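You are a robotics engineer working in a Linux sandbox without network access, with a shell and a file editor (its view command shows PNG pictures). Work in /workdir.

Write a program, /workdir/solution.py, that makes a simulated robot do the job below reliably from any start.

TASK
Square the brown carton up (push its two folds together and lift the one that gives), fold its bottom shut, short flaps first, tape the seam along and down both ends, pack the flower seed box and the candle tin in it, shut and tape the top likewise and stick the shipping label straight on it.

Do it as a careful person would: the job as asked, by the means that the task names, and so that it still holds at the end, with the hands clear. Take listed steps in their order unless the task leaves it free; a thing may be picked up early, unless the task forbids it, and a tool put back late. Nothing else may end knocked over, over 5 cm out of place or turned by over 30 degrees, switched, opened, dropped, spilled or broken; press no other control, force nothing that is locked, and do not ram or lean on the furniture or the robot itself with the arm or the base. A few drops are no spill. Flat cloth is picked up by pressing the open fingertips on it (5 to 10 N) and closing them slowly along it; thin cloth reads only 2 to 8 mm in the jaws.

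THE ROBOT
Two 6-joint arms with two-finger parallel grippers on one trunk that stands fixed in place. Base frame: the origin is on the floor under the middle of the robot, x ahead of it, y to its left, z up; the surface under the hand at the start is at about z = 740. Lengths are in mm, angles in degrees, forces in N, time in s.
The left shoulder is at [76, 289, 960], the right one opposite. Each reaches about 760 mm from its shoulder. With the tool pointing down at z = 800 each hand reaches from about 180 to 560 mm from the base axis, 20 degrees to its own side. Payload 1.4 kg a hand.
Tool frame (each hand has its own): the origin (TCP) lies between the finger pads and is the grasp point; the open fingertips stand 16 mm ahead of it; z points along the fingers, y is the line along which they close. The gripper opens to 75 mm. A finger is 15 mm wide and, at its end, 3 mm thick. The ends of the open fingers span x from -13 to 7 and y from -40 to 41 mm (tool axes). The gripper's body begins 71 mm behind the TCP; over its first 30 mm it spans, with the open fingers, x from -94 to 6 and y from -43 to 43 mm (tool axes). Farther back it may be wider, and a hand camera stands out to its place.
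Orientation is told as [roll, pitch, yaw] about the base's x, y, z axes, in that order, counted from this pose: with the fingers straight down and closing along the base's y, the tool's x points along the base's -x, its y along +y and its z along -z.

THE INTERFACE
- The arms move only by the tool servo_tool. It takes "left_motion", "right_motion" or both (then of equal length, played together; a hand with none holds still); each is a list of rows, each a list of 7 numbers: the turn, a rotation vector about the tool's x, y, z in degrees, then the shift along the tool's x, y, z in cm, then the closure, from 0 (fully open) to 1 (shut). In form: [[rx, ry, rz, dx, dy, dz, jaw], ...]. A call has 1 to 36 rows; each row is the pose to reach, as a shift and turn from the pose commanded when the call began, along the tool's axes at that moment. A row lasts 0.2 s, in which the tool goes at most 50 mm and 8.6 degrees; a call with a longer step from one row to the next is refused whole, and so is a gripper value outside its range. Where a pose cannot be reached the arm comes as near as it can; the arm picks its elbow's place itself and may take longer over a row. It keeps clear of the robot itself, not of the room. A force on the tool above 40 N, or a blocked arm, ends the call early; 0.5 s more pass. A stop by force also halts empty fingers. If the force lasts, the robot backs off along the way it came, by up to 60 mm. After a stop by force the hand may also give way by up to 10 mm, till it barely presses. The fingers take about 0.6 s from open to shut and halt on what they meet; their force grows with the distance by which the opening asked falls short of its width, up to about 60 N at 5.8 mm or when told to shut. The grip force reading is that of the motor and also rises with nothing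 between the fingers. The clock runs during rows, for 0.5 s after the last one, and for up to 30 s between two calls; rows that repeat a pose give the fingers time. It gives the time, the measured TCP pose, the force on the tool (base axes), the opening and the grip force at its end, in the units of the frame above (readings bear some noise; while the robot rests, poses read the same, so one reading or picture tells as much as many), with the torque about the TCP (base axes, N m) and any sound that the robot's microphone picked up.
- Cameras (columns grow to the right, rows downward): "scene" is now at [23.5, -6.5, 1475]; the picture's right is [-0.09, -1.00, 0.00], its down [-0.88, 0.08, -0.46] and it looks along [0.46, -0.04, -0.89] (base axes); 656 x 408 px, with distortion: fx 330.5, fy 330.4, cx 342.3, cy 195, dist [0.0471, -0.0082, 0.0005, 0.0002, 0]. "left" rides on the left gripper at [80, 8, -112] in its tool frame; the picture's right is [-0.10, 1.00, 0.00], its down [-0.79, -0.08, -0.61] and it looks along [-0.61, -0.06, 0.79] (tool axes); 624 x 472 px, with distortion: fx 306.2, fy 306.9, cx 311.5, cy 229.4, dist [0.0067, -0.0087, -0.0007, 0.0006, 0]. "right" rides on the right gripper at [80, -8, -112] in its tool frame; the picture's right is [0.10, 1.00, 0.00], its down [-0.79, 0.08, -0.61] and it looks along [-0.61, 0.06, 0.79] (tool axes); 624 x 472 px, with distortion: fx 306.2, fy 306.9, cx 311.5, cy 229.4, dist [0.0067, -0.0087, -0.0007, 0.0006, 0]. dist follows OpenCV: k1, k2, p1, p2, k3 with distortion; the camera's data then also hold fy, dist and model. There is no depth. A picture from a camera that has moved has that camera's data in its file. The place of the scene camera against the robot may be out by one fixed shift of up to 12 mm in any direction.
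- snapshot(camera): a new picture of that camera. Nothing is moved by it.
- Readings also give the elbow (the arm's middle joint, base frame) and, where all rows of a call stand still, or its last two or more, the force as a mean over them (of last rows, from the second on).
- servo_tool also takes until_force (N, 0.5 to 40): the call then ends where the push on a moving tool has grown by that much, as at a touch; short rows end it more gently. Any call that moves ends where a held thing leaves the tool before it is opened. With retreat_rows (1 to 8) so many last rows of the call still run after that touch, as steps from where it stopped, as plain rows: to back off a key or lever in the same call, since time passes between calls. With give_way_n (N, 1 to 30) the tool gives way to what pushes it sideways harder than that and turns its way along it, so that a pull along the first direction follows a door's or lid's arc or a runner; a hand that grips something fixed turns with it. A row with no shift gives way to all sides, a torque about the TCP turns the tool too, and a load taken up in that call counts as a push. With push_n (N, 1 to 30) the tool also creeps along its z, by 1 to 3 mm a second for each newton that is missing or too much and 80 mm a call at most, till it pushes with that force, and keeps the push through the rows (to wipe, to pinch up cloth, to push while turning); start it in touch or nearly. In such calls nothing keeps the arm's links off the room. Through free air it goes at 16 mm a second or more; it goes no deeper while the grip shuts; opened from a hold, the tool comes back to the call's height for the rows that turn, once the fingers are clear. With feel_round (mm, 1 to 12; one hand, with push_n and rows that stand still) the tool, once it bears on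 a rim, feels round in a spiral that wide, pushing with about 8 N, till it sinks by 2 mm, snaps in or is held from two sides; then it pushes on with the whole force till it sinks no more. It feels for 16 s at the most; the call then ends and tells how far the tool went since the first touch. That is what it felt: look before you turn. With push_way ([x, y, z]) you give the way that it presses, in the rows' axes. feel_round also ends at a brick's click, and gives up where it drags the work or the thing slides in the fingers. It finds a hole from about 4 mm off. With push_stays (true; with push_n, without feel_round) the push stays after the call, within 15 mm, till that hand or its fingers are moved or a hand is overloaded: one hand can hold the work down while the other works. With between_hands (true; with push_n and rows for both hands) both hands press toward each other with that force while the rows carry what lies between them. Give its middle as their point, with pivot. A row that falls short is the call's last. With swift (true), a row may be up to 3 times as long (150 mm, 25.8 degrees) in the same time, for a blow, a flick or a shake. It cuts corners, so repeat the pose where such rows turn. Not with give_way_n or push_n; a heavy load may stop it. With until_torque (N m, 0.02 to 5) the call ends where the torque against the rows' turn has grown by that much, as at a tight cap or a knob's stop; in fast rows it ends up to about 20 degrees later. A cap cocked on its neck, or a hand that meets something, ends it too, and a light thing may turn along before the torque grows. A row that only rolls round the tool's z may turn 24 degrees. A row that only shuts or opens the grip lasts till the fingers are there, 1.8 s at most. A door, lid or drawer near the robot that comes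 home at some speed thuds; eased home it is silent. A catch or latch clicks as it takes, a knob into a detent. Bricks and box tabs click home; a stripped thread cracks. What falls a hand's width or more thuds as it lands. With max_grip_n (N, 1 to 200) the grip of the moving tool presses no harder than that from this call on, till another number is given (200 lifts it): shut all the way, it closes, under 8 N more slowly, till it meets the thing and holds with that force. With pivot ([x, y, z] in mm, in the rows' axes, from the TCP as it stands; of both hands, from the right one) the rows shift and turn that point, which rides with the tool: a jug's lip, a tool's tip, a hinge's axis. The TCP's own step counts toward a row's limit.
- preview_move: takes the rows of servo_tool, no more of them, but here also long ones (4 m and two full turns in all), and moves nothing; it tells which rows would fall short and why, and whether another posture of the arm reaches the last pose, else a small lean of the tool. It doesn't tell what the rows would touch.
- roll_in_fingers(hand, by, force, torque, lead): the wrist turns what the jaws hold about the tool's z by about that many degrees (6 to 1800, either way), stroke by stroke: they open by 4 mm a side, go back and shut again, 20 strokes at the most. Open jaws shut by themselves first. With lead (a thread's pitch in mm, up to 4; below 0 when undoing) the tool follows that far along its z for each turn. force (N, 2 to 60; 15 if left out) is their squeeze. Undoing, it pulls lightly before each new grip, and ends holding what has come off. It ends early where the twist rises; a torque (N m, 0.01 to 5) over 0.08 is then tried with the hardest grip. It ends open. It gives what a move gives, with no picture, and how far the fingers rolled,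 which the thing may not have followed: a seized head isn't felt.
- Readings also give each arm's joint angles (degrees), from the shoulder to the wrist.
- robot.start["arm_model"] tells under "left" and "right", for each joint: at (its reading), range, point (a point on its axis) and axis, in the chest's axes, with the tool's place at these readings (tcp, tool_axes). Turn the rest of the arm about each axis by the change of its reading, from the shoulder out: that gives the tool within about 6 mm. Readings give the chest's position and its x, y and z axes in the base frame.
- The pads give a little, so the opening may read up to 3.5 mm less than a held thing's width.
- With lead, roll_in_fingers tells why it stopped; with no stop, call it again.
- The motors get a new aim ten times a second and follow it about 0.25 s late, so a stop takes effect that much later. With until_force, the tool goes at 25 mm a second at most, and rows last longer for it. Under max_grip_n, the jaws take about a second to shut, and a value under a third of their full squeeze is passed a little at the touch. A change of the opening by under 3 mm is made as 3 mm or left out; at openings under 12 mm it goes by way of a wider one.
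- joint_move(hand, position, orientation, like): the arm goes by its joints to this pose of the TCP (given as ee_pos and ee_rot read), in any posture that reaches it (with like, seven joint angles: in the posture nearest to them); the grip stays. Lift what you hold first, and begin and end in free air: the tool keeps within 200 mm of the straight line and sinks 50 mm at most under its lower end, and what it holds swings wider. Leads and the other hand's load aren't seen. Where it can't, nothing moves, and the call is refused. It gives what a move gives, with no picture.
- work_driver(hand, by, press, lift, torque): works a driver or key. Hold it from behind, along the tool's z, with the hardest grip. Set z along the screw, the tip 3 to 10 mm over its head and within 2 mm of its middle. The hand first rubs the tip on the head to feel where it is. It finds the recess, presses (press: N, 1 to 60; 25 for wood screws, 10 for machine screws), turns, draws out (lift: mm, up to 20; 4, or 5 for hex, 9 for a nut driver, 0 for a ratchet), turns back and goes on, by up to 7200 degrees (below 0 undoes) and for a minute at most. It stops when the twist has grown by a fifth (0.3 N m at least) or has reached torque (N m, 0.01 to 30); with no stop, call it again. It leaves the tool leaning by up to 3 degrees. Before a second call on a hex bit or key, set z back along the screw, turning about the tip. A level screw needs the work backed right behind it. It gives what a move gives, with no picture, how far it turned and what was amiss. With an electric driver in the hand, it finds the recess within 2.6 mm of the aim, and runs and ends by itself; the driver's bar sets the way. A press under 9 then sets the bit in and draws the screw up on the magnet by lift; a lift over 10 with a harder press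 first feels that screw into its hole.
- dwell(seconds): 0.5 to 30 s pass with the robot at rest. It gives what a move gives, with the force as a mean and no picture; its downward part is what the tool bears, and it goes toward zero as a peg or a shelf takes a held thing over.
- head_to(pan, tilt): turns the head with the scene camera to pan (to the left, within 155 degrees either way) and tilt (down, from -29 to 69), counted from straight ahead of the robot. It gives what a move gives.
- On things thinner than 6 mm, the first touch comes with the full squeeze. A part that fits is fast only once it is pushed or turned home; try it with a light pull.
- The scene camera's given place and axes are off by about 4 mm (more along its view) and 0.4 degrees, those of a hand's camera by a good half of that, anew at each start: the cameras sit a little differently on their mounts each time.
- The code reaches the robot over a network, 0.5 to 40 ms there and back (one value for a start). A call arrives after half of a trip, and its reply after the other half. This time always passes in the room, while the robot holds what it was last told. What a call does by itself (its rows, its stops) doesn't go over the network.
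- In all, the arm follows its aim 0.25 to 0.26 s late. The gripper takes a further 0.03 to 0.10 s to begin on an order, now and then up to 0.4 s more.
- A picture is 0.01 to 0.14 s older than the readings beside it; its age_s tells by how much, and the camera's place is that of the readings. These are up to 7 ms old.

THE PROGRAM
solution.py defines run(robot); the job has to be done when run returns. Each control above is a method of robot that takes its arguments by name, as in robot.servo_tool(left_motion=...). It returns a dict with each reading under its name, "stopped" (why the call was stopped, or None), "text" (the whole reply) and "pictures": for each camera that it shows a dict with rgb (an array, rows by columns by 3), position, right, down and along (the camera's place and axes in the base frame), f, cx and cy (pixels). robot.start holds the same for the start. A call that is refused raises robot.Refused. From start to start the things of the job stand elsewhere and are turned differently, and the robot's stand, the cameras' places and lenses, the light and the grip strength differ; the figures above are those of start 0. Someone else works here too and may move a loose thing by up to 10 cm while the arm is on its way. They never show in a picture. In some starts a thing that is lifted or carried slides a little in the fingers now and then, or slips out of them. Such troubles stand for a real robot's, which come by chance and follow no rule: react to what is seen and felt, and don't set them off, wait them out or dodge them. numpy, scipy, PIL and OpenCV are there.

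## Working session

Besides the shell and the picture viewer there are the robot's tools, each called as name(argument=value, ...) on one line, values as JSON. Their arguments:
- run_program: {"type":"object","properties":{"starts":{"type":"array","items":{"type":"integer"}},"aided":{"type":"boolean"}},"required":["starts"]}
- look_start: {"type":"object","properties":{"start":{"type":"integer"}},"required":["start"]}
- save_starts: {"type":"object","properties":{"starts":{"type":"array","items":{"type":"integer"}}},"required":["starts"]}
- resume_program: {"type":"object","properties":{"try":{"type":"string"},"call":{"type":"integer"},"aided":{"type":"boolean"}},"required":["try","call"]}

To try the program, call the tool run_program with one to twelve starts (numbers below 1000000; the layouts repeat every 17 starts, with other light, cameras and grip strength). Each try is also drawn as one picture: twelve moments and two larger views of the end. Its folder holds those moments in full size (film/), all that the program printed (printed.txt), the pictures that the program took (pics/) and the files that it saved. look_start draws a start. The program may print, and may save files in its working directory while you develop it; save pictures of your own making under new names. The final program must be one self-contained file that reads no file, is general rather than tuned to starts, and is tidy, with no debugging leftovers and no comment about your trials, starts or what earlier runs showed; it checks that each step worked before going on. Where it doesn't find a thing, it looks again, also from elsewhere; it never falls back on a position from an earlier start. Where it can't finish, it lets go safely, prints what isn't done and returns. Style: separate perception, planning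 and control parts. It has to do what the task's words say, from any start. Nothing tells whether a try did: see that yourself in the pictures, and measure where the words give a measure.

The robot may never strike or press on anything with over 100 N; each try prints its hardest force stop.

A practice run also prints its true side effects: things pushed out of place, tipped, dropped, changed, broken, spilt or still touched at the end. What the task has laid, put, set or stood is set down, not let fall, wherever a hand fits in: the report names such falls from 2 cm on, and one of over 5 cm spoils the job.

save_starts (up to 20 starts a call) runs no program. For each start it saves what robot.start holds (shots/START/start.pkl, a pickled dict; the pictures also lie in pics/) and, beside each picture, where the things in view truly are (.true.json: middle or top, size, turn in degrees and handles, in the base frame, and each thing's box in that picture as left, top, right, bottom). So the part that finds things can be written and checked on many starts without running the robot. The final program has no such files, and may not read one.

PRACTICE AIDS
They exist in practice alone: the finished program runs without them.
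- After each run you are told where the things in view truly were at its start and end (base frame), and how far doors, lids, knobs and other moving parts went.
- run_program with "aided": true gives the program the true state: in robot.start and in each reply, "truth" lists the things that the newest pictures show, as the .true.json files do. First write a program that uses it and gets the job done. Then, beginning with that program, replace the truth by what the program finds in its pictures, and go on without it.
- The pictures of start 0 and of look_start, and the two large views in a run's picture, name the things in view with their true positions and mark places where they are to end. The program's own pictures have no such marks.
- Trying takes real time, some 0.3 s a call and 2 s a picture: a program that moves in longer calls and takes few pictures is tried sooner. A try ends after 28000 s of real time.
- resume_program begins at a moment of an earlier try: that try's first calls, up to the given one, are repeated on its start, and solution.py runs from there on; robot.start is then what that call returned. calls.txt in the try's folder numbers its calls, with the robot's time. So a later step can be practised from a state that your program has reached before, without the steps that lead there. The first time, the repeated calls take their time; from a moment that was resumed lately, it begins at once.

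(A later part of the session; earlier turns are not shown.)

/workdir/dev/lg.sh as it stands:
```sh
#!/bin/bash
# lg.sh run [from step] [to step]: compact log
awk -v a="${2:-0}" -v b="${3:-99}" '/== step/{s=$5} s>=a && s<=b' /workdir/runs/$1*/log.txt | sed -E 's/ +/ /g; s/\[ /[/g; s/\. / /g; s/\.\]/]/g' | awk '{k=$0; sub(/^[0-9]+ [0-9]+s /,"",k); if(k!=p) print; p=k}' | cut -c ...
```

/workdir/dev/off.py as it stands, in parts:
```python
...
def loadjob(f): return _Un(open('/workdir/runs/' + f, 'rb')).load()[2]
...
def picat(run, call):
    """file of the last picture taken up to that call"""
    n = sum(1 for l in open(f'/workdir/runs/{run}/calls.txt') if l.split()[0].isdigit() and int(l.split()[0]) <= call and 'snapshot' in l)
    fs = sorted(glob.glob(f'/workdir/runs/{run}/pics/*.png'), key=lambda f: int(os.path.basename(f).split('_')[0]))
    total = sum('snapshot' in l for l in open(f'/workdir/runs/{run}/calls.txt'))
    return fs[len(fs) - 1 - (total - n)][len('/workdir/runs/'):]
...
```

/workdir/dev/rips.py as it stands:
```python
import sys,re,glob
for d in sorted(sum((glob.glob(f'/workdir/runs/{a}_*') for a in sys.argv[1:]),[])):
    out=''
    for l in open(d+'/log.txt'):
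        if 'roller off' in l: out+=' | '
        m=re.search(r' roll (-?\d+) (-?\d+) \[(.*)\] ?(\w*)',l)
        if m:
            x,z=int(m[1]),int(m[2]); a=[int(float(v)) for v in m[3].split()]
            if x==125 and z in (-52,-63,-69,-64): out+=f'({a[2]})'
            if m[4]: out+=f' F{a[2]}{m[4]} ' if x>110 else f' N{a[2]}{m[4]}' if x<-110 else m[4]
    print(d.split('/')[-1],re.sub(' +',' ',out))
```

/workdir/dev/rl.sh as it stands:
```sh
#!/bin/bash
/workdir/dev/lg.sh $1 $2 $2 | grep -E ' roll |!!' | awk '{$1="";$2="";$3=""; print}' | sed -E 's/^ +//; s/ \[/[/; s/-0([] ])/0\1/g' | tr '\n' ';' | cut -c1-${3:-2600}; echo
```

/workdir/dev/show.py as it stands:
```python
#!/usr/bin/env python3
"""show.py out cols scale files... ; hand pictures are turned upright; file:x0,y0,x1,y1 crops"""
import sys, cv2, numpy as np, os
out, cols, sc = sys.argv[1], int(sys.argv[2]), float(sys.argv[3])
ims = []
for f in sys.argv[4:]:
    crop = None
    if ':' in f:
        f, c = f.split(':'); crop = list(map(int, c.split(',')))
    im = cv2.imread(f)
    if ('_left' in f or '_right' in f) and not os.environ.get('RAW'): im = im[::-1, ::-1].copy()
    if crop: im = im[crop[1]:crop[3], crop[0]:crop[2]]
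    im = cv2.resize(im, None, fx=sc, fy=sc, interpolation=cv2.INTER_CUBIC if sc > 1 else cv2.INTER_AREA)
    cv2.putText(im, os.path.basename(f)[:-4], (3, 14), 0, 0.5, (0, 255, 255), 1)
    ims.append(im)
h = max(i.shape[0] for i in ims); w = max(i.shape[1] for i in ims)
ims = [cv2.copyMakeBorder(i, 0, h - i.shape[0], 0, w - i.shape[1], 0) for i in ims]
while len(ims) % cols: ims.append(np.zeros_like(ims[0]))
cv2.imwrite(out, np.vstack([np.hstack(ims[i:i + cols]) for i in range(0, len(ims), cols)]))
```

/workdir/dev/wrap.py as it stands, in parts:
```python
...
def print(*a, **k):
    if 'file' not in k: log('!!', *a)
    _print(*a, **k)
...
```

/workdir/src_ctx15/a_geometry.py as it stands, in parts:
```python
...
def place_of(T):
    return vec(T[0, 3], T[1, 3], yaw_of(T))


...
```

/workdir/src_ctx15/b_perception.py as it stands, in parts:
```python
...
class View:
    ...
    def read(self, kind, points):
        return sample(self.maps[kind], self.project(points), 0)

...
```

run_program(starts=[115,118,119,120,122,124,127,133])

```text
start 115: the program ran to its end; ended at 1240 s after 1236 calls; force stops 0; side effects: none; picture: runs/114_start115/film.png
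truly, at the start (base frame, mm): brown carton middle [389.0, -217.0, 742.0], turned -100.0 degrees; flower seed box middle [335.0, -7.0, 760.0], turned 78.0 degrees; brown carton inside top [345.0, -209.0, 818.0], turned -100.0 degrees; candle tin middle [301.0, 100.0, 761.0], turned -118.0 degrees; shipping label middle [536.0, 24.0, 815.0], turned -104.0 degrees; brown carton back bottom flap middle [275.0, -348.0, 751.0], turned to 0.0 degrees (shut 90.0, open 0.0); brown carton back wall middle [362.0, -364.0, 751.0], turned to 178.0 degrees (shut 90.0, open 0.0); brown carton front bottom flap middle [301.0, -201.0, 742.0], turned to 0.0 degrees (shut 90.0, open 0.0); brown carton left bottom flap middle [312.0, -167.0, 748.0], turned to 0.0 degrees (shut 90.0, open 0.0); brown carton left wall middle [395.0, -182.0, 748.0], turned to 2.0 degrees (shut 90.0, open 0.0); brown carton back top flap middle [450.0, -380.0, 751.0], turned to 0.0 degrees (shut 90.0, open 0.0); spare tape roll middle [385.0, 255.0, 764.0], turned -90.0 degrees; brown carton front top flap middle [476.0, -232.0, 742.0], turned to 0.0 degrees (shut 90.0, open 0.0); brown carton left top flap middle [479.0, -197.0, 748.0], turned to 0.0 degrees (shut 90.0, open 0.0); label feeder middle [561.0, 18.0, 777.0], turned -104.0 degrees; leaflet middle [674.0, -318.0, 873.0], turned -101.0 degrees
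truly, at the end (base frame, mm): brown carton middle [459.0, -236.0, 792.0], turned -171.0 degrees; shipping label middle [445.0, -132.0, 845.0], turned -81.0 degrees; spare tape roll middle [385.0, 255.0, 764.0], turned -90.0 degrees; green tape gun middle [483.0, -666.0, 769.0], turned -12.0 degrees; brown carton right wall middle [334.0, -178.0, 792.0], turned to 88.0 degrees (shut 90.0, open 0.0); brown carton right top flap middle [372.0, -171.0, 839.0], turned to 90.0 degrees (shut 90.0, open 0.0); brown carton front top flap middle [453.0, -198.0, 843.0], turned to 90.3 degrees (shut 90.0, open 0.0)
truly, parts that move: brown carton back bottom flap turns from 90 (shut) to 0 (open) degrees: 0 at the start, -12.9 to 90.3 on the way, 90 at the end; brown carton back wall turns from 90 (shut) to 0 (open) degrees: 178 at the start, 45 to 178 on the way, 92 at the end; brown carton front bottom flap turns from 90 (shut) to 0 (open) degrees: 0 at the start, -0.5 to 90.4 on the way, 90 at the end; brown carton left bottom flap turns from 90 (shut) to 0 (open) degrees: 0 at the start, 0 to 150.8 on the way, 89.7 at the end; brown carton left wall turns from 90 (shut) to 0 (open) degrees: 2 at the start, 2 to 135 on the way, 88 at the end; brown carton back top flap turns from 90 (shut) to 0 (open) degrees: 0 at the start, -7 to 90.3 on the way, 90.3 at the end; brown carton front top flap turns from 90 (shut) to 0 (open) degrees: 0 at the start, -1.6 to 90.4 on the way, 90.3 at the end; brown carton left top flap turns from 90 (shut) to 0 (open) degrees: 0 at the start, 0 to 149.9 on the way, 91 at the end
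[0:0] [1:6] [2:52] [3:52] [4:95] [5:134] [6:158] [7:203] [8:252] [9:274] [10:458] [11:634] [12:698] [13:747] [14:787] [15:935] [16:1126] end [1236, 1239.6]

start 118: the program ran to its end; ended at 1387 s after 1403 calls; force stops 0; side effects: none; picture: runs/114_start118/film.png
truly, at the start (base frame, mm): brown carton middle [395.0, -209.0, 742.0], turned -89.0 degrees; flower seed box middle [259.0, -55.0, 760.0], turned -117.0 degrees; brown carton inside top [351.0, -210.0, 818.0], turned -89.0 degrees; candle tin middle [320.0, 46.0, 761.0], turned 178.0 degrees; shipping label middle [542.0, 20.0, 815.0], turned -58.0 degrees; brown carton back bottom flap middle [309.0, -360.0, 751.0], turned to 0.0 degrees (shut 90.0, open 0.0); brown carton back wall middle [397.0, -359.0, 751.0], turned to 178.0 degrees (shut 90.0, open 0.0); brown carton front bottom flap middle [306.0, -211.0, 742.0], turned to 0.0 degrees (shut 90.0, open 0.0); brown carton back top flap middle [486.0, -358.0, 751.0], turned to 0.0 degrees (shut 90.0, open 0.0); brown carton left bottom flap middle [310.0, -175.0, 748.0], turned to 0.0 degrees (shut 90.0, open 0.0); brown carton left wall middle [395.0, -174.0, 748.0], turned to 2.0 degrees (shut 90.0, open 0.0); spare tape roll middle [335.0, 255.0, 764.0], turned -90.0 degrees; brown carton front top flap middle [484.0, -208.0, 742.0], turned to 0.0 degrees (shut 90.0, open 0.0); brown carton left top flap middle [480.0, -173.0, 748.0], turned to 0.0 degrees (shut 90.0, open 0.0); leaflet middle [642.0, -290.0, 873.0], turned -96.0 degrees; label feeder middle [564.0, 34.0, 777.0], turned -58.0 degrees
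truly, at the end (base frame, mm): brown carton middle [437.0, -250.0, 792.0], turned -163.0 degrees; shipping label middle [424.0, -203.0, 845.0], turned -72.0 degrees; spare tape roll middle [335.0, 255.0, 764.0], turned -90.0 degrees; green tape gun middle [443.0, -631.0, 769.0], turned -5.0 degrees; brown carton right wall middle [304.0, -211.0, 792.0], turned to 87.4 degrees (shut 90.0, open 0.0); brown carton right top flap middle [340.0, -198.0, 839.0], turned to 90.0 degrees (shut 90.0, open 0.0); brown carton front top flap middle [426.0, -214.0, 843.0], turned to 90.3 degrees (shut 90.0, open 0.0); spare printer roll middle [555.0, 225.0, 780.0], turned -90.0 degrees
truly, parts that move: brown carton back bottom flap turns from 90 (shut) to 0 (open) degrees: 0 at the start, -13.5 to 90.3 on the way, 90.1 at the end; brown carton back wall turns from 90 (shut) to 0 (open) degrees: 178 at the start, 45 to 178 on the way, 92.6 at the end; brown carton front bottom flap turns from 90 (shut) to 0 (open) degrees: 0 at the start, -0.7 to 90.3 on the way, 90 at the end; brown carton back top flap turns from 90 (shut) to 0 (open) degrees: 0 at the start, -0.6 to 90.3 on the way, 90.2 at the end; brown carton left bottom flap turns from 90 (shut) to 0 (open) degrees: 0 at the start, 0 to 147.8 on the way, 89.7 at the end; brown carton left wall turns from 90 (shut) to 0 (open) degrees: 2 at the start, 2 to 135 on the way, 87.4 at the end; brown carton front top flap turns from 90 (shut) to 0 (open) degrees: 0 at the start, -2.4 to 90.3 on the way, 90.3 at the end; brown carton left top flap turns from 90 (shut) to 0 (open) degrees: 0 at the start, 0 to 148.6 on the way, 90.1 at the end
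[0:0] [1:6] [2:51] [3:51] [4:92] trouble: stopped in row 6 (left hand): the held thing left the tool
[5:161] [6:187] [7:233] [8:286] [9:308] [10:482] trouble: stopped in row 14 (right hand): the held thing left the tool
[11:704] [12:770] [13:818] [14:861] [15:1017] trouble: the right hand is held up by something
[16:1267] end [1403, 1387.4]

start 119: the program ran to its end; ended at 1288 s after 1327 calls; force stops 0; side effects: none; picture: runs/114_start119/film.png
truly, at the start (base frame, mm): brown carton middle [381.0, -168.0, 742.0], turned -89.0 degrees; flower seed box middle [248.0, -14.0, 760.0], turned 103.0 degrees; brown carton inside top [337.0, -169.0, 818.0], turned -89.0 degrees; candle tin middle [320.0, 88.0, 761.0], turned -126.0 degrees; shipping label middle [522.0, 143.0, 815.0], turned -114.0 degrees; brown carton left wall middle [381.0, -133.0, 748.0], turned to 2.0 degrees (shut 90.0, open 0.0); brown carton left bottom flap middle [296.0, -135.0, 748.0], turned to 0.0 degrees (shut 90.0, open 0.0); brown carton front bottom flap middle [292.0, -170.0, 742.0], turned to 0.0 degrees (shut 90.0, open 0.0); brown carton left top flap middle [466.0, -132.0, 748.0], turned to 0.0 degrees (shut 90.0, open 0.0); brown carton front top flap middle [470.0, -167.0, 742.0], turned to 0.0 degrees (shut 90.0, open 0.0); brown carton back wall middle [384.0, -318.0, 751.0], turned to 178.0 degrees (shut 90.0, open 0.0); brown carton back bottom flap middle [295.0, -320.0, 751.0], turned to 0.0 degrees (shut 90.0, open 0.0); brown carton back top flap middle [473.0, -317.0, 751.0], turned to 0.0 degrees (shut 90.0, open 0.0); label feeder middle [546.0, 132.0, 777.0], turned -114.0 degrees; spare tape roll middle [335.0, 405.0, 764.0],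 turned -90.0 degrees; green tape gun middle [359.0, -524.0, 769.0], turned 16.0 degrees
truly, at the end (base frame, mm): shipping label middle [437.0, -82.0, 845.0], turned -78.0 degrees; green tape gun middle [358.0, -527.0, 769.0], turned 16.0 degrees; spare tape roll middle [335.0, 405.0, 764.0], turned -90.0 degrees; spare tape roll middle [415.0, -705.0, 764.0], turned -90.0 degrees; spare printer roll middle [555.0, 375.0, 780.0], turned -90.0 degrees; label feeder middle [546.0, 132.0, 777.0], turned -114.0 degrees; brown carton back wall middle [422.0, -35.0, 792.0], turned to 91.9 degrees (shut 90.0, open 0.0)
truly, parts that move: brown carton left wall turns from 90 (shut) to 0 (open) degrees: 2 at the start, 2 to 135 on the way, 88.1 at the end; brown carton left bottom flap turns from 90 (shut) to 0 (open) degrees: 0 at the start, 0 to 145.4 on the way, 89.7 at the end; brown carton front bottom flap turns from 90 (shut) to 0 (open) degrees: 0 at the start, -0.6 to 90.3 on the way, 90 at the end; brown carton left top flap turns from 90 (shut) to 0 (open) degrees: 0 at the start, 0 to 151.1 on the way, 90.3 at the end; brown carton front top flap turns from 90 (shut) to 0 (open) degrees: 0 at the start, -3 to 90.3 on the way, 90.2 at the end; brown carton back wall turns from 90 (shut) to 0 (open) degrees: 178 at the start, 45 to 178 on the way, 91.9 at the end; brown carton back bottom flap turns from 90 (shut) to 0 (open) degrees: 0 at the start, -15 to 90.3 on the way, 90 at the end; brown carton back top flap turns from 90 (shut) to 0 (open) degrees: 0 at the start, -6.8 to 90.3 on the way, 90.3 at the end
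[0:0] [1:6] [2:51] [3:51] [4:86] [5:123] [6:147] [7:192] [8:245] [9:271] [10:439] [11:607] [12:673] [13:715] [14:758] [15:1024] [16:1215] end [1327, 1288.3]

start 120: the program ran to its end; ended at 1250 s after 1273 calls; force stops 0; side effects: none; picture: runs/114_start120/film.png
truly, at the start (base frame, mm): brown carton middle [474.0, -265.0, 742.0], turned -75.0 degrees; flower seed box middle [502.0, -58.0, 760.0], turned -146.0 degrees; brown carton inside top [431.0, -277.0, 818.0], turned -75.0 degrees; candle tin middle [560.0, 66.0, 761.0], turned 85.0 degrees; shipping label middle [673.0, 47.0, 815.0], turned -116.0 degrees; brown carton left bottom flap middle [383.0, -254.0, 748.0], turned to 0.0 degrees (shut 90.0, open 0.0); brown carton front bottom flap middle [389.0, -289.0, 742.0], turned to 0.0 degrees (shut 90.0, open 0.0); brown carton left wall middle [465.0, -231.0, 748.0], turned to 2.0 degrees (shut 90.0, open 0.0); spare tape roll middle [485.0, 255.0, 764.0], turned -90.0 degrees; brown carton left top flap middle [547.0, -209.0, 748.0], turned to 0.0 degrees (shut 90.0, open 0.0); brown carton back bottom flap middle [428.0, -433.0, 751.0], turned to 0.0 degrees (shut 90.0, open 0.0); brown carton front top flap middle [560.0, -242.0, 742.0], turned to 0.0 degrees (shut 90.0, open 0.0); brown carton back wall middle [514.0, -410.0, 751.0], turned to 178.0 degrees (shut 90.0, open 0.0)
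truly, at the end (base frame, mm): shipping label middle [421.0, -80.0, 845.0], turned -77.0 degrees; spare tape roll middle [485.0, 255.0, 764.0], turned -90.0 degrees; green tape gun middle [526.0, -596.0, 769.0], turned 9.0 degrees; brown carton back wall middle [406.0, -34.0, 792.0], turned to 92.6 degrees (shut 90.0, open 0.0); brown carton right wall middle [318.0, -134.0, 792.0], turned to 87.4 degrees (shut 90.0, open 0.0); brown carton back top flap middle [414.0, -72.0, 843.0], turned to 90.1 degrees (shut 90.0, open 0.0); brown carton right top flap middle [354.0, -124.0, 839.0], turned to 89.9 degrees (shut 90.0, open 0.0)
truly, parts that move: brown carton left bottom flap turns from 90 (shut) to 0 (open) degrees: 0 at the start, 0 to 144 on the way, 89.7 at the end; brown carton front bottom flap turns from 90 (shut) to 0 (open) degrees: 0 at the start, -2.1 to 90.3 on the way, 90 at the end; brown carton left wall turns from 90 (shut) to 0 (open) degrees: 2 at the start, 2 to 135 on the way, 87.4 at the end; brown carton left top flap turns from 90 (shut) to 0 (open) degrees: 0 at the start, 0 to 144.1 on the way, 90 at the end; brown carton back bottom flap turns from 90 (shut) to 0 (open) degrees: 0 at the start, -14.5 to 90.3 on the way, 90 at the end; brown carton front top flap turns from 90 (shut) to 0 (open) degrees: 0 at the start, -2.4 to 90.3 on the way, 90.2 at the end; brown carton back wall turns from 90 (shut) to 0 (open) degrees: 178 at the start, 45 to 178 on the way, 92.6 at the end; brown carton back top flap turns from 90 (shut) to 0 (open) degrees: 0 at the start, -1.1 to 90.1 on the way, 90.1 at the end
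[0:0] [1:6] [2:53] [3:53] [4:97] [5:138] [6:164] [7:209] [8:262] [9:284] [10:460] [11:645] [12:713] [13:758] [14:804] [15:968] [16:1157] end [1273, 1249.6]

start 122: the program ran to its end; ended at 1319 s after 1380 calls; force stops 0; side effects: none; picture: runs/114_start122/film.png
truly, at the start (base frame, mm): brown carton middle [471.0, -235.0, 742.0], turned -85.0 degrees; flower seed box middle [350.0, -44.0, 760.0], turned -15.0 degrees; brown carton inside top [427.0, -239.0, 818.0], turned -85.0 degrees; candle tin middle [468.0, 21.0, 761.0], turned -20.0 degrees; shipping label middle [577.0, -19.0, 815.0], turned -89.0 degrees; brown carton left bottom flap middle [383.0, -208.0, 748.0], turned to 0.0 degrees (shut 90.0, open 0.0); brown carton front bottom flap middle [383.0, -243.0, 742.0], turned to 0.0 degrees (shut 90.0, open 0.0); brown carton left wall middle [468.0, -200.0, 748.0], turned to 2.0 degrees (shut 90.0, open 0.0); spare tape roll middle [385.0, 305.0, 764.0], turned -90.0 degrees; brown carton back bottom flap middle [396.0, -392.0, 751.0], turned to 0.0 degrees (shut 90.0, open 0.0); brown carton left top flap middle [553.0, -192.0, 748.0], turned to 0.0 degrees (shut 90.0, open 0.0); brown carton back wall middle [485.0, -384.0, 751.0], turned to 178.0 degrees (shut 90.0, open 0.0); brown carton front top flap middle [560.0, -227.0, 742.0], turned to 0.0 degrees (shut 90.0, open 0.0); brown carton back top flap middle [573.0, -376.0, 751.0], turned to 0.0 degrees (shut 90.0, open 0.0); label feeder middle [603.0, -19.0, 777.0], turned -89.0 degrees; spare printer roll middle [605.0, 275.0, 780.0], turned -90.0 degrees
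truly, at the end (base frame, mm): shipping label middle [461.0, -156.0, 845.0], turned -91.0 degrees; spare tape roll middle [385.0, 305.0, 764.0], turned -90.0 degrees; green tape gun middle [497.0, -638.0, 769.0], turned 5.0 degrees; brown carton right top flap middle [386.0, -183.0, 839.0], turned to 90.0 degrees (shut 90.0, open 0.0); brown carton right wall middle [348.0, -184.0, 792.0], turned to 88.9 degrees (shut 90.0, open 0.0); brown carton front top flap middle [462.0, -222.0, 843.0], turned to 90.2 degrees (shut 90.0, open 0.0); spare printer roll middle [605.0, 275.0, 780.0], turned -90.0 degrees; spare tape roll middle [465.0, -805.0, 764.0], turned -90.0 degrees
truly, parts that move: brown carton left bottom flap turns from 90 (shut) to 0 (open) degrees: 0 at the start, 0 to 148.4 on the way, 89.7 at the end; brown carton front bottom flap turns from 90 (shut) to 0 (open) degrees: 0 at the start, -3.3 to 90.3 on the way, 90.1 at the end; brown carton left wall turns from 90 (shut) to 0 (open) degrees: 2 at the start, 2 to 135 on the way, 88.9 at the end; brown carton back bottom flap turns from 90 (shut) to 0 (open) degrees: 0 at the start, -14.1 to 90.3 on the way, 90 at the end; brown carton left top flap turns from 90 (shut) to 0 (open) degrees: 0 at the start, 0 to 148.7 on the way, 90.2 at the end; brown carton back wall turns from 90 (shut) to 0 (open) degrees: 178 at the start, 45 to 178 on the way, 91.1 at the end; brown carton front top flap turns from 90 (shut) to 0 (open) degrees: 0 at the start, -5.2 to 90.3 on the way, 90.2 at the end; brown carton back top flap turns from 90 (shut) to 0 (open) degrees: 0 at the start, -7.4 to 90.3 on the way, 90.3 at the end
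[0:0] [1:6] [2:52] [3:52] [4:84] [5:125] [6:147] [7:193] [8:246] [9:288] [10:592] [11:767] [12:831] [13:879] [14:925] [15:1077] [16:1264] end [1380, 1318.9]

start 124: the program ran to its end; ended at 1288 s after 1330 calls; force stops 0; side effects: none; picture: runs/114_start124/film.png
truly, at the start (base frame, mm): brown carton middle [475.0, -182.0, 742.0], turned -65.0 degrees; flower seed box middle [421.0, 6.0, 760.0], turned 166.0 degrees; brown carton inside top [435.0, -201.0, 818.0], turned -65.0 degrees; candle tin middle [580.0, 129.0, 761.0], turned 157.0 degrees; shipping label middle [657.0, -62.0, 815.0], turned -60.0 degrees; brown carton left bottom flap middle [383.0, -186.0, 748.0], turned to 0.0 degrees (shut 90.0, open 0.0); brown carton front bottom flap middle [395.0, -220.0, 742.0], turned to 0.0 degrees (shut 90.0, open 0.0); brown carton left wall middle [460.0, -150.0, 748.0], turned to 2.0 degrees (shut 90.0, open 0.0); brown carton back bottom flap middle [459.0, -355.0, 751.0], turned to 0.0 degrees (shut 90.0, open 0.0); brown carton left top flap middle [537.0, -114.0, 748.0], turned to 0.0 degrees (shut 90.0, open 0.0); brown carton front top flap middle [555.0, -144.0, 742.0], turned to 0.0 degrees (shut 90.0, open 0.0); brown carton back wall middle [539.0, -317.0, 751.0], turned to 178.0 degrees (shut 90.0, open 0.0); brown carton back top flap middle [620.0, -279.0, 751.0], turned to 0.0 degrees (shut 90.0, open 0.0); spare tape roll middle [485.0, 255.0, 764.0], turned -90.0 degrees; label feeder middle [679.0, -49.0, 777.0], turned -60.0 degrees
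truly, at the end (base frame, mm): brown carton middle [462.0, -38.0, 792.0], turned -175.0 degrees; shipping label middle [457.0, 19.0, 845.0], turned -84.0 degrees; brown carton right top flap middle [379.0, 34.0, 839.0], turned to 90.0 degrees (shut 90.0, open 0.0); brown carton back top flap middle [446.0, 77.0, 843.0], turned to 90.2 degrees (shut 90.0, open 0.0); brown carton back wall middle [443.0, 115.0, 792.0], turned to 92.5 degrees (shut 90.0, open 0.0); spare tape roll middle [485.0, 255.0, 764.0], turned -90.0 degrees; brown carton right wall middle [341.0, 29.0, 792.0], turned to 87.5 degrees (shut 90.0, open 0.0); brown carton front top flap middle [459.0, 0.0, 843.0], turned to 90.3 degrees (shut 90.0, open 0.0); brown carton left top flap middle [526.0, 43.0, 838.0], turned to 91.2 degrees (shut 90.0, open 0.0)
truly, parts that move: brown carton left bottom flap turns from 90 (shut) to 0 (open) degrees: 0 at the start, 0 to 141.8 on the way, 89.7 at the end; brown carton front bottom flap turns from 90 (shut) to 0 (open) degrees: 0 at the start, -0.7 to 90.3 on the way, 90 at the end; brown carton left wall turns from 90 (shut) to 0 (open) degrees: 2 at the start, 2 to 135 on the way, 87.5 at the end; brown carton back bottom flap turns from 90 (shut) to 0 (open) degrees: 0 at the start, -12.6 to 90.3 on the way, 90.2 at the end; brown carton left top flap turns from 90 (shut) to 0 (open) degrees: 0 at the start, 0 to 150.3 on the way, 91.2 at the end; brown carton front top flap turns from 90 (shut) to 0 (open) degrees: 0 at the start, -1.3 to 90.3 on the way, 90.3 at the end; brown carton back wall turns from 90 (shut) to 0 (open) degrees: 178 at the start, 45 to 178 on the way, 92.5 at the end; brown carton back top flap turns from 90 (shut) to 0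 (open) degrees: 0 at the start, -0.7 to 90.3 on the way, 90.2 at the end
[0:0] [1:6] [2:51] [3:51] [4:88] [5:127] [6:153] [7:200] [8:253] [9:279] [10:453] [11:676] [12:742] [13:791] [14:837] [15:1003] [16:1192] end [1330, 1287.8]

start 127: the program ran to its end; ended at 1472 s after 1529 calls; force stops 0; side effects: none; picture: runs/114_start127/film.png
truly, at the start (base frame, mm): brown carton middle [419.0, -165.0, 742.0], turned -86.0 degrees; flower seed box middle [402.0, 94.0, 760.0], turned 97.0 degrees; brown carton inside top [374.0, -168.0, 818.0], turned -86.0 degrees; candle tin middle [395.0, 254.0, 761.0], turned -19.0 degrees; shipping label middle [572.0, 125.0, 815.0], turned -81.0 degrees; brown carton left bottom flap middle [332.0, -136.0, 748.0], turned to 0.0 degrees (shut 90.0, open 0.0); brown carton front bottom flap middle [330.0, -171.0, 742.0], turned to 0.0 degrees (shut 90.0, open 0.0); brown carton left wall middle [417.0, -130.0, 748.0], turned to 2.0 degrees (shut 90.0, open 0.0); spare tape roll middle [435.0, 355.0, 764.0], turned -90.0 degrees; brown carton back bottom flap middle [340.0, -321.0, 751.0], turned to 0.0 degrees (shut 90.0, open 0.0); brown carton left top flap middle [501.0, -124.0, 748.0], turned to 0.0 degrees (shut 90.0, open 0.0); brown carton front top flap middle [508.0, -159.0, 742.0], turned to 0.0 degrees (shut 90.0, open 0.0); brown carton back wall middle [429.0, -315.0, 751.0], turned to 178.0 degrees (shut 90.0, open 0.0); brown carton back top flap middle [517.0, -309.0, 751.0], turned to 0.0 degrees (shut 90.0, open 0.0)
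truly, at the end (base frame, mm): brown carton middle [469.0, -176.0, 792.0], turned -164.0 degrees; shipping label middle [442.0, -77.0, 845.0], turned -74.0 degrees; spare tape roll middle [435.0, 355.0, 764.0], turned -90.0 degrees; green tape gun middle [506.0, -601.0, 769.0], turned 3.0 degrees; brown carton back wall middle [421.0, -30.0, 792.0], turned to 92.5 degrees (shut 90.0, open 0.0)
truly, parts that move: brown carton left bottom flap turns from 90 (shut) to 0 (open) degrees: 0 at the start, 0 to 146.8 on the way, 89.7 at the end; brown carton front bottom flap turns from 90 (shut) to 0 (open) degrees: 0 at the start, -0.9 to 90.3 on the way, 90 at the end; brown carton left wall turns from 90 (shut) to 0 (open) degrees: 2 at the start, 2 to 135 on the way, 87.5 at the end; brown carton back bottom flap turns from 90 (shut) to 0 (open) degrees: 0 at the start, -12.8 to 90.3 on the way, 90 at the end; brown carton left top flap turns from 90 (shut) to 0 (open) degrees: 0 at the start, 0 to 147.6 on the way, 90 at the end; brown carton front top flap turns from 90 (shut) to 0 (open) degrees: 0 at the start, -1.5 to 90.3 on the way, 90.2 at the end; brown carton back wall turns from 90 (shut) to 0 (open) degrees: 178 at the start, 45 to 178 on the way, 92.5 at the end; brown carton back top flap turns from 90 (shut) to 0 (open) degrees: 0 at the start, -1 to 90.3 on the way, 90.3 at the end
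[0:0] [1:6] [2:51] [3:51] [4:94] [5:94] [6:120] [7:165] [8:216] [9:240] [10:408] [11:588] [12:654] [13:698] [14:744] [15:1037] trouble: the tape does not come off the roll
[16:1417] end [1529, 1472.2]

start 133: the program ran to its end; ended at 1242 s after 1275 calls; force stops 0; side effects: none; picture: runs/114_start133/film.png
truly, at the start (base frame, mm): flower seed box middle [502.0, 65.0, 760.0], turned -51.0 degrees; brown carton inside top [506.0, -318.0, 818.0], turned -115.0 degrees; candle tin middle [425.0, -84.0, 761.0], turned -43.0 degrees; shipping label middle [657.0, 19.0, 815.0], turned -95.0 degrees; brown carton back bottom flap middle [404.0, -436.0, 751.0], turned to 0.0 degrees (shut 90.0, open 0.0); brown carton front bottom flap middle [466.0, -300.0, 742.0], turned to 0.0 degrees (shut 90.0, open 0.0); brown carton left bottom flap middle [484.0, -270.0, 748.0], turned to 0.0 degrees (shut 90.0, open 0.0); brown carton right bottom flap middle [393.0, -470.0, 744.0], turned to -0.0 degrees (shut 90.0, open 0.0); brown carton back wall middle [484.0, -473.0, 751.0], turned to 178.0 degrees (shut 90.0, open 0.0); brown carton left wall middle [561.0, -305.0, 748.0], turned to 2.0 degrees (shut 90.0, open 0.0); brown carton back top flap middle [565.0, -510.0, 751.0], turned to 0.0 degrees (shut 90.0, open 0.0); brown carton front top flap middle [628.0, -374.0, 742.0], turned to 0.0 degrees (shut 90.0, open 0.0); brown carton left top flap middle [639.0, -340.0, 748.0], turned to 0.0 degrees (shut 90.0, open 0.0); spare tape roll middle [485.0, 255.0, 764.0], turned -90.0 degrees
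truly, at the end (base frame, mm): brown carton middle [462.0, -184.0, 792.0], turned -164.0 degrees; shipping label middle [450.0, -138.0, 845.0], turned -74.0 degrees; spare tape roll middle [485.0, 255.0, 764.0], turned -90.0 degrees; brown carton back wall middle [414.0, -38.0, 792.0], turned to 92.6 degrees (shut 90.0, open 0.0); brown carton right wall middle [331.0, -142.0, 792.0], turned to 87.4 degrees (shut 90.0, open 0.0); brown carton right top flap middle [367.0, -130.0, 839.0], turned to 90.0 degrees (shut 90.0, open 0.0)
truly, parts that move: brown carton back bottom flap turns from 90 (shut) to 0 (open) degrees: 0 at the start, -9.7 to 90.3 on the way, 90 at the end; brown carton front bottom flap turns from 90 (shut) to 0 (open) degrees: 0 at the start, -0.6 to 90.3 on the way, 90 at the end; brown carton left bottom flap turns from 90 (shut) to 0 (open) degrees: 0 at the start, 0 to 144.7 on the way, 89.7 at the end; brown carton right bottom flap turns from 90 (shut) to 0 (open) degrees: -0 at the start, -0 to 145.4 on the way, 89.8 at the end; brown carton back wall turns from 90 (shut) to 0 (open) degrees: 178 at the start, 45 to 178 on the way, 92.6 at the end; brown carton left wall turns from 90 (shut) to 0 (open) degrees: 2 at the start, 2 to 135 on the way, 87.4 at the end; brown carton back top flap turns from 90 (shut) to 0 (open) degrees: 0 at the start, -1 to 90.3 on the way, 90.2 at the end; brown carton front top flap turns from 90 (shut) to 0 (open) degrees: 0 at the start, -2.8 to 90.3 on the way, 90.3 at the end
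[0:0] [1:6] [2:52] [3:52] [4:90] [5:136] [6:182] [7:227] [8:278] [9:300] [10:466] [11:648] [12:718] [13:762] [14:808] [15:972] [16:1161] end [1275, 1242.2]
```

```bash
cd /workdir; python3 dev/rips.py 114; python3 dev/show.py tmp/a.png 4 0.55 runs/114_*/far60.png; ls runs/114_*/far60.png | wc -l
```

```text
114_start115  | (-60) F-59r F-46r F-15r rrrrrrrrrrr N-16r N-32r N-50r N-60s | (-62) F-62r F-60sr F-41r F-25r rrrrrrrrrrrr N-25r N-52r N-60sr
114_start118  | (-61) F-54r F-34r F-12r rrrrrrrrrrrr N-17r N-30r N-48r N-58s | | F-56r (-59) F-49sr F-39r rrrrrrrrrrr N-26r N-53r N-58sr
114_start119  | (-60) F-47r F-33r F-13r rrrrrrrrrrrr N-14r N-27r N-51r N-54s | (-61) F-61r F-52sr F-34r F-19r rrrrrrrrrrrr N-19r N-26r N-45r N-61sr
114_start120  | (-62) F-52r F-34r F-17r rrrrrrrrrrrr N-13r N-25r N-44r N-57s | (-61) F-61r F-51sr F-36r F-19r rrrrrrrrrrrr N-20r N-46r N-55sr
114_start122  | (-60) F-58r F-44r F-21r rrrrrrrrrrrr N-16r N-29r N-45r N-54s | (-61) F-61r F-59srsr F-46sr F-40r F-17r rrrrrrrrrrrr N-18r N-28r N-54r N-61sr
114_start124  | (-66) F-52r F-36r F-17r rrrrrrrrrr N-17r N-33r N-50r N-62s | (-62) F-62r F-57sr F-42r F-16r rrrrrrrrrrrr N-21r N-47r N-57sr
114_start127  | (-60) F-52r F-39r F-15r rrrrrrrrrrrr N-19r N-25r N-52r N-62s | (-60) F-60r F-39sr s | (-64) F-64r F-53sr F-40r F-18r rrrrrrrrrrrr N-21r N-30r N-49r N-58sr
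114_start133  | (-64) F-54r F-43r F-18r rrrrrrrrrrrr N-15r N-32r N-49r N-61s | (-59) F-59r F-55sr F-43r F-21r rrrrrrrrrrrr N-20r N-28r N-46r N-62sr
8
```

View /workdir/tmp/a.png

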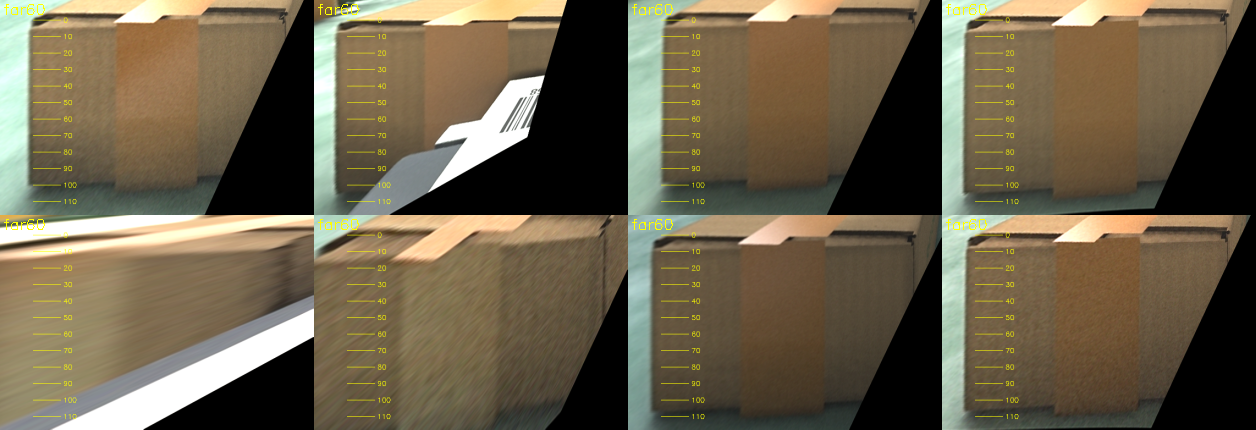

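```bash
cd /workdir; sed -n 1,60p dev/off.py; python3 - <<'EOF'
exec(open('dev/off.py').read())
import glob
for d in sorted(glob.glob('runs/114_*')):
    j=loadjob(d.split('/')[1],17)
    print(d,''.join(w[0] for w in j.rig.sounds))
EOF
grep -B3 -A3 "held up by" runs/114_start118/log.txt | cut -c1-200; dev/rl.sh 114_start127 15 900
```

```text
import pickle, json, glob, sys, os, time
for f in sorted(glob.glob('/workdir/src/[a-e]_*.py')): exec(compile(open(f).read(), f, 'exec'))
exec(open('/workdir/dev/model.py').read())
np.set_printoptions(precision=1,suppress=True,linewidth=170)
M={h:ArmModel(MODEL[h],vec(0.1,0,960.1)) for h in HANDS}
_b=open('/workdir/dev/base.py').read(); exec(_b[_b.index('def loadpic'):])
def draw(v,items,zoom=1,box=None):
    im=cv2.resize(v.rgb,None,fx=zoom,fy=zoom,interpolation=cv2.INTER_CUBIC)
    for layers,frame in items:
        for kind,solids in layers.items():
            m=np.zeros(im.shape[:2],np.uint8)
            for s in solids: cv2.fillConvexPoly(m,cv2.convexHull((((v.project(apply(frame,s))+.5)*zoom-.5)*16).astype(np.int32)),1,shift=4)
            im[(m-cv2.erode(m,np.ones((3,3),np.uint8),borderValue=1))>0]=dict(card=(255,0,0),thing=(0,0,255),green=(255,255,0)).get(kind,(255,0,255))
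    if box is not None: im=im[int(box[1]*zoom):int(box[3]*zoom),int(box[0]*zoom):int(box[2]*zoom)]
    return im.copy()
def crop(v,layers,frame,size=330,pad=12):
    p=v.project(apply(frame,np.vstack([s for ss in layers.values() for s in ss]))); c=(p.min(0)+p.max(0))/2; r=np.ptp(p,axis=0).max()/2+pad
    lo=np.maximum(c-r,0); return draw(v,[(layers,frame)],size/2/r,(*lo,*(lo+2*r)))
class _Un(pickle.Unpickler):
    def persistent_load(s, n): return None if n in ('robot', 'None') else globals()[n]
def loadjob(f): return _Un(open('/workdir/runs/' + f, 'rb')).load()[2]
def sceneview(job, f):
    v = View(loadpic('/workdir/runs/' + f), 'scene'); v.T = job.rig.calibration.camera(v); return v
def calviews(run):
    """batches of (views, true flat carton frame) of a run"""
    import re
    job = loadjob(run + '/state0.pkl'); d = f'/workdir/runs/{run}/pics/'
    mount = {h: inv(job.rig.arm[h].reading) @ View(loadpic(d + f'000_{h}.png'), h).told for h in HANDS}
    fs = sorted(glob.glob(d + '*.png'), key=lambda f: int(os.path.basename(f).split('_')[0]))[3:]
    kinds = ''.join(os.path.basename(f).split('_')[1][0] for f in fs); out = []
    truths = []
    for l in open(f'/workdir/runs/{run}/log.txt'):
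        m = re.search(r'c\[(-?\d+), (-?\d+), \d+\] y(-?\d+)', l)
        if m: last = [float(x) for x in m.groups()]
        if ' add ' in l: truths.append(last)
    for m, t in zip(re.finditer('l{3,}r{3,}s', kinds), truths):
        vs = []
        for f in fs[m.start():m.end()]:
            n = os.path.basename(f)[:-4].split('_')[1]; v = View(loadpic(f), n)
            if n != 'scene': v.tool = v.told @ inv(mount[n])
            vs.append(v)
        out.append((vs[-1:] + vs[:-1], on_table(*t)))
    return job, out
def picat(run, call):
    """file of the last picture taken up to that call"""
    n = sum(1 for l in open(f'/workdir/runs/{run}/calls.txt') if l.split()[0].isdigit() and int(l.split()[0]) <= call and 'snapshot' in l)
    fs = sorted(glob.glob(f'/workdir/runs/{run}/pics/*.png'), key=lambda f: int(os.path.basename(f).split('_')[0]))
    total = sum('snapshot' in l for l in open(f'/workdir/runs/{run}/calls.txt'))
    return fs[len(fs) - 1 - (total - n)][len('/workdir/runs/'):]
def handview(job, run, call):
    f = picat(run, call); n = os.path.basename(f)[:-4].split('_')[1]; v = View(loadpic('/workdir/runs/' + f), n)
    if n != 'scene':
        j0 = loadjob(run + '/state0.pkl')
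        v.tool = v.told @ inv(inv(j0.rig.arm[n].reading) @ View(loadpic(f'/workdir/runs/{run}/pics/000_{n}.png'), n).told)
    v.T = job.rig.calibration.camera(v); return v
1053 1075s   refit q0.87 d0
1055 1079s held_up -2,0,-1
1063 1085s settle ('right', '505,-69,989', 'lag', '1,-4,-19', '8,48,57,68,31,75')
1063 1085s !! trouble: the right hand is held up by something
1075 1104s held_up 0,1,2
1093 1119s held_up 5,4,4
1095 1121s held_up 1,-1,2
133 -60[132 0 -60];123 -64[128 -1 -63];125 -64[124 1 -60] r;125 -60[124 0 -57];125 -55[124 0 -53];125 -48[124 0 -46];125 -40[125 -1 -39] sr;125 -32[124 -1 -36];125 -22[125 -1 -28];125 -12[125 0 -16];127 -10[133 -1 -5];127 16[129 1 22];102 16[105 -1 17];102 9[105 0 10];102 9[101 0 7];90 9[88 -1 7];78 9[75 1 7];66 9[62 1 7];58 9[53 1 7];46 9[38 4 7];46 18[53 3 30];102 16[110 -2 31];102 9[118 -2 24];102 9[97 -25 -15];90 9[66 -7 -38];78 9[51 -2 -37];66 9[38 -3 -39];54 9[25 0 -39];54 18[56 21 14];102 16[106 7 16] s;102 9[106 3 9];102 9[78 -28 -40];90 9[44 -6 -53];78 9[31 -4 -52];66 9[26 -6 -48];54 9[16 -7 -48];54 18[60 22 14];102 16[106 7 14];102 9[106 2 6];102 9[70 -36 -53];90 9[35 -12 -62];78 9[22 -13 -61];66 9[15 -12 -59];54 9[6 -13 -58];trouble: the tape does not come off the roll;133 -60[131 1 -66];123 -64[129 -1 -69];125 -64[125 1 -64] r;125 -60[125 0 -59];125 -55[125 0 -53] sr;125 -48[
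Traceback (most recent call last):
  File "<stdin>", line 4, in <module>
TypeError: loadjob() takes 1 positional argument but 2 were given
```

```bash
cd /workdir; python3 - <<'EOF'
exec(open('dev/off.py').read())
import glob
for d in sorted(glob.glob('runs/114_*')):
    j=loadjob(d.split('/')[1]+'/state17.pkl')
    print(d,''.join(w[0] for w in j.rig.sounds))
EOF
grep -n -A200 "== step 15" runs/114_start127/log.txt | grep -v " roll " | head -40 | cut -c1-170; grep -n "roll 46 \|roll 58 \|roll 102 9" runs/114_start127/log.txt | sed -n 5,14p;  ls runs/114_start127/film; ls runs/114_start127/pics/*.png | tail -0
```

```text
runs/114_start115 rrrrrrrrrrrrrrrrrsrsrrrrrrrrrrrrrrrrrsrs
runs/114_start118 rrrrrrrrrrrrrrrrrrsrsrrrrrrrrrrrrrrrsrs
runs/114_start119 rrrrrrrrrrrrrrrrrrsrsrrrrrrrrrrrrrrrrrrsrs
runs/114_start120 rrrrrrrrrrrrrrrrrrsrsrrrrrrrrrrrrrrrrrsrs
runs/114_start122 rrrrrrrrrrrrrrrrrrsrsrsrsrrrrrrrrrrrrrrrrrrrsrs
runs/114_start124 rrrrrrrrrrrrrrrrrsrsrrrrrrrrrrrrrrrrrsrs
runs/114_start127 rrrrrrrrrrrrrrrrrrsrsrsrsrrrrrrrrrrrrrrrrrrsrs
runs/114_start133 rrrrrrrrrrrrrrrrrrsrsrrrrrrrrrrrrrrrrrrsrs
295:1037 1058s == step 15 tape the top
296-1037 1058s find carton [ 433.  -118.5   15. ] [94. 88. 45. 53.] q0.90
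297-1037 1058s find tape gun [ 502.6 -602.6    2.1] [] q0.72
298-1039 1062s held_up -1,1,-5
299-1046 1066s   refit q0.75 d7
300-1046 1066s approach right tape gun [ 508.2 -603.7    2.8]
301-1060 1076s grip right 22.0 16.1 -1,2,-1
302-1062 1078s grip right 21.8 56.3 -1,2,-1
303-1066 1081s held_up 0,1,3
304-1072 1097s held_up -2,2,-1
305-1080 1101s   refit q0.33 d39
306-1080 1101s roller off [6.2 4.1 5.2]
307-1081 1101s   refit q0.89 d0
308-1083 1105s held_up 0,1,-3
315-1107 1119s HEARD snap, rip
329-1135 1136s held_up 1,0,3
355-1185 1166s !! trouble: the tape does not come off the roll
356-1197 1181s held_up -2,4,-2
357-1209 1196s held_up 0,0,0
358-1211 1198s held_up 1,1,-3
359-1212 1198s find carton [ 317.8 -156.6   18.2] [93. 90. 52. 56.] q0.91
360-1212 1198s find tape gun [ 512.3 -607.7    0.7] [] q0.73
361-1214 1204s held_up -1,-2,-5
362-1217 1204s   refit q0.92 d1
363-1231 1220s held_up 5,2,0
364-1232 1220s find carton [ 441.3 -103.    15.8] [93. 90. 52. 54.] q0.91
365-1232 1220s find tape gun [ 512.1 -608.1    0.8] [] q0.73
366-1234 1224s held_up 1,5,-1
367-1238 1226s   refit q0.74 d7
368-1238 1226s approach right tape gun [ 517.8 -608.4    1.5]
369-1250 1235s grip right 22.0 17.1 -2,0,-1
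370-1252 1237s grip right 21.8 57.0 -2,0,-1
371-1256 1240s held_up 0,0,6
372-1262 1255s held_up 2,0,0
373-1270 1258s   refit q0.40 d32
374-1270 1258s roller off [3.7 2.2 3.2]
375-1271 1258s   refit q0.90 d0
376-1273 1263s held_up -1,2,0
381-1295 1275s HEARD snap, rip
397-1327 1294s held_up 1,-1,3
323:1121 1127s roll 102 9 [105.   0.  10.] 
324:1123 1128s roll 102 9 [101.  -0.   7.] 
328:1131 1132s roll 58 9 [53.  1.  7.] 
330:1137 1137s roll 46 9 [38.  4.  7.] 
331:1139 1138s roll 46 18 [53.  3. 30.] 
333:1143 1141s roll 102 9 [118.  -2.  24.] 
334:1145 1142s roll 102 9 [ 97. -25. -15.] 
341:1159 1151s roll 102 9 [106.   3.   9.] 
342:1161 1152s roll 102 9 [ 78. -28. -40.] 
349:1175 1160s roll 102 9 [106.   2.   6.] 
00_0s.png
01_112s.png
02_203s.png
03_431s.png
04_646s.png
05_800s.png
06_922s.png
07_1058s.png
08_1198s.png
09_1259s.png
10_1377s.png
11_1472s.png
```

```bash
cd /workdir; grep "plan_places" runs/114_start118/log.txt runs/114_start115/log.txt runs/103_start84/log.txt| cut -c1-200; grep -A75 "== step 15" runs/114_start118/log.txt | grep -v "held_up\|refit" | head -34 | cut -c1-150; grep -n "def poster_block\|def feeder_blocks" -A12 src/c_planning.py | head -50
```

```text
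runs/114_start118/log.txt:51 66s plan_places [[395, -185, -95], [390, -135, -90], [420, -140, 0], [375, -70, -82], [420, -110, 12]]
runs/114_start115/log.txt:52 78s plan_places [[395, -175, -90], [400, -145, -90], [430, -150, 0], [365, -80, -90], [440, -160, 8]]
runs/103_start84/log.txt:51 67s plan_places [[395, -185, -95], [390, -135, -90], [420, -140, 0], [375, -70, -82], [420, -120, 12]]
1017 1038s == step 15 tape the top
1017 1038s find carton [ 403.2 -107.2   17.5] [94. 89. 45. 55.] q0.88
1017 1038s find tape gun [ 434.6 -627.9   -4.3] [] q0.79
1023 1044s approach right tape gun [ 440.  -626.5   -4.1]
1035 1053s grip right 22.0 14.7 0,1,1
1037 1055s grip right 21.8 50.2 1,1,1
1052 1075s roller off [-1.6  0.2 -1.4]
1063 1085s settle ('right', '505,-69,989', 'lag', '1,-4,-19', '8,48,57,68,31,75')
1063 1085s !! trouble: the right hand is held up by something
1096 1121s find carton [ 403.8 -107.5   17.1] [94. 92. 49. 55.] q0.88
1096 1121s find tape gun [ 444.6 -636.8   -3.7] [] q0.79
1100 1126s approach right tape gun [ 449.9 -634.4   -3.3]
1112 1136s grip right 22.0 15.5 0,1,1
1114 1138s grip right 21.8 50.2 0,1,1
1128 1157s roller off [-0.5 -6.7  0. ]
1145 1168s roll 133 -60 [132.   2. -56.] r
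1147 1170s roll 123 -64 [132.   1. -57.] 
1149 1171s roll 125 -64 [127.   2. -59.] 
1151 1172s roll 125 -60 [127.   2. -58.] 
1153 1173s roll 125 -55 [127.   1. -58.] 
1155 1174s roll 125 -48 [127.  -2. -53.] 
1157 1175s HEARD snap, rip
1157 1175s roll 125 -40 [127.   0. -49.] sr
1159 1176s roll 125 -32 [127.  -1. -48.] 
1161 1177s roll 125 -22 [126.  -2. -39.] r
1163 1178s roll 125 -12 [126.  -2. -30.] 
1165 1179s roll 127 -10 [140.  -2. -15.] 
1167 1180s roll 127 16 [141.  -1.  13.] 
1169 1181s roll 102 16 [115.  -1.   9.] 
1171 1182s roll 102 9 [121.   1.   6.] 
1173 1183s roll 102 9 [124. -10.  -0.] 
1175 1184s roll 90 9 [127.  -8. -17.] r
1177 1185s roll 78 9 [126.  -8. -14.] 
1179 1186s roll 66 9 [120.  -3.   0.] r
76:def poster_blocks(frame):
77-    """The leaning poster and the parcels at the back of the table."""
78-    return [Block(frame @ pose((0, 0, 0), ry(28)), (0, -220, 0), (300, 220, 320)),
79-            Block(BASE, (frame[0, 3] + 120, -1000, 0), (1200, 1000, TABLE + 200))]
80-
81-
82-def wall_block(edge):
83-    """The wall that may stand beyond the table's left edge."""
84-    return Block(BASE, (-500, edge + 60, 0), (1500, edge + 500, 2000))
85-
86-
87:def feeder_blocks(frame):
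88-    return [Block(frame, (-33, -60, 0), (85, 60, FEEDER_TOP)), Block(frame, (-57, -38, FEEDER_TOP - 3), (0, 38, FEEDER_TOP + 1))]
89-
90-
91-def roll_blocks(frame, height=55):
92-    return [Block(frame @ spin(turn), (-53, -15, 0), (53, 15, height)) for turn in range(0, 180, 30)]
93-
94-
95-def gun_blocks(frame):
96-    return [Block(frame, (-153, -27, 0), (-25, -6, 42)), Block(frame, (70, -63, 0), (153, 0, 56)), *roll_blocks(frame @ shift(39, 8, 0))]
97-
98-
99-def carton_block(frame, height):
```

```bash
cd /workdir; dev/rl.sh 114_start118 15 1400; dev/rl.sh 114_start118 10 500; grep "SHORT\|REACH\|FORCE\|RESYNC" runs/114_start118/log.txt | cut -c1-150; ls runs/114_start118/film; python3 - <<'EOF'
exec(open('dev/off.py').read())
print(picat('114_start118',1052),picat('114_start118',1128))
j=loadjob('114_start118/state16.pkl'); print([ (place_of(b.frame) if hasattr(b,'frame') else b.__dict__) for b in j.tall][:2])
EOF
```

```text
trouble: the right hand is held up by something;133 -60[132 2 -56] r;123 -64[132 1 -57];125 -64[127 2 -59];125 -60[127 2 -58];125 -55[127 1 -58];125 -48[127 -2 -53];125 -40[127 0 -49] sr;125 -32[127 -1 -48];125 -22[126 -2 -39] r;125 -12[126 -2 -30];127 -10[140 -2 -15];127 16[141 -1 13];102 16[115 -1 9];102 9[121 1 6];102 9[124 -10 0];90 9[127 -8 -17] r;78 9[126 -8 -14];66 9[120 -3 0] r;58 9[95 13 6];46 9[63 16 6];34 9[46 6 6] r;22 9[36 0 5] r;10 9[24 -1 5];-2 9[11 -1 5] r;-14 9[-1 -1 5] r;-26 9[-14 0 5] r;-38 9[-26 0 4];-50 9[-40 0 4] r;-62 9[-52 0 4] r;-74 9[-64 0 4];-76 9[-66 0 4];-88 9[-78 -1 4] r;-100 9[-90 0 4] r;-102 16[-92 -3 10];-133 16[-122 -1 12];-133 -17[-124 0 -24];-120 -17[-121 4 -30];-123 -18[-117 -2 -26] r;-123 -26[-117 0 -34];-123 -35[-117 1 -43];-123 -44[-117 0 -53] r;-123 -53[-117 0 -58] sr;-140 -48[-129 -2 -50];

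133 -60[134 1 -60];123 -64[128 0 -64];125 -64[124 1 -61];125 -60[123 1 -59];125 -55[123 0 -54] r;125 -48[123 -1 -52];125 -40[124 -1 -42];125 -32[123 -1 -34] r;125 -22[123 -1 -24];125 -12[124 -1 -12] r;127 -10[130 0 -9];127 16[129 0 18];102 16[104 1 15];102 9[105 0 9];102 9[104 0 8] r;90 9[87 1 8] r;78 9[76 0 8] r;66 9[63 1 7];58 9[55 1 7] r;46 9[40 1 7] r;34 9[27 0 7];22 9[15 0 7] r;10 9[3 0 6] r;-2 9[-8 0 6];-14 9[-20 0 6] r;-26 9[-32 0 6] r;-38 9[-45 1 6];-50 9[-57 0 5] r;-62 9[-68 -1 5] r;-74

115 146s RESYNC left
642 668s RESYNC right
00_0s.png
01_116s.png
02_226s.png
03_455s.png
04_580s.png
05_763s.png
06_938s.png
07_987s.png
08_1075s.png
09_1218s.png
10_1286s.png
11_1387s.png
114_start118/pics/1092_scene.png 114_start118/pics/1168_scene.png
[{'back': array([[    0.9,    -0.1,    -0.5,  -307. ],
       [    0.1,     1. ,     0. ,   221.5],
       [    0.5,    -0. ,     0.9, -1081.6],
       [    0. ,     0. ,     0. ,     1. ]]), 'half': array([150., 220., 160.])}, {'back': array([[   1. ,    0. ,    0. , -932.5],
       [   0. ,    1. ,    0. ,    0. ],
       [   0. ,    0. ,    1. , -470. ],
       [   0. ,    0. ,    0. ,    1. ]]), 'half': array([ 267.5, 1000. ,  470. ])}]
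```

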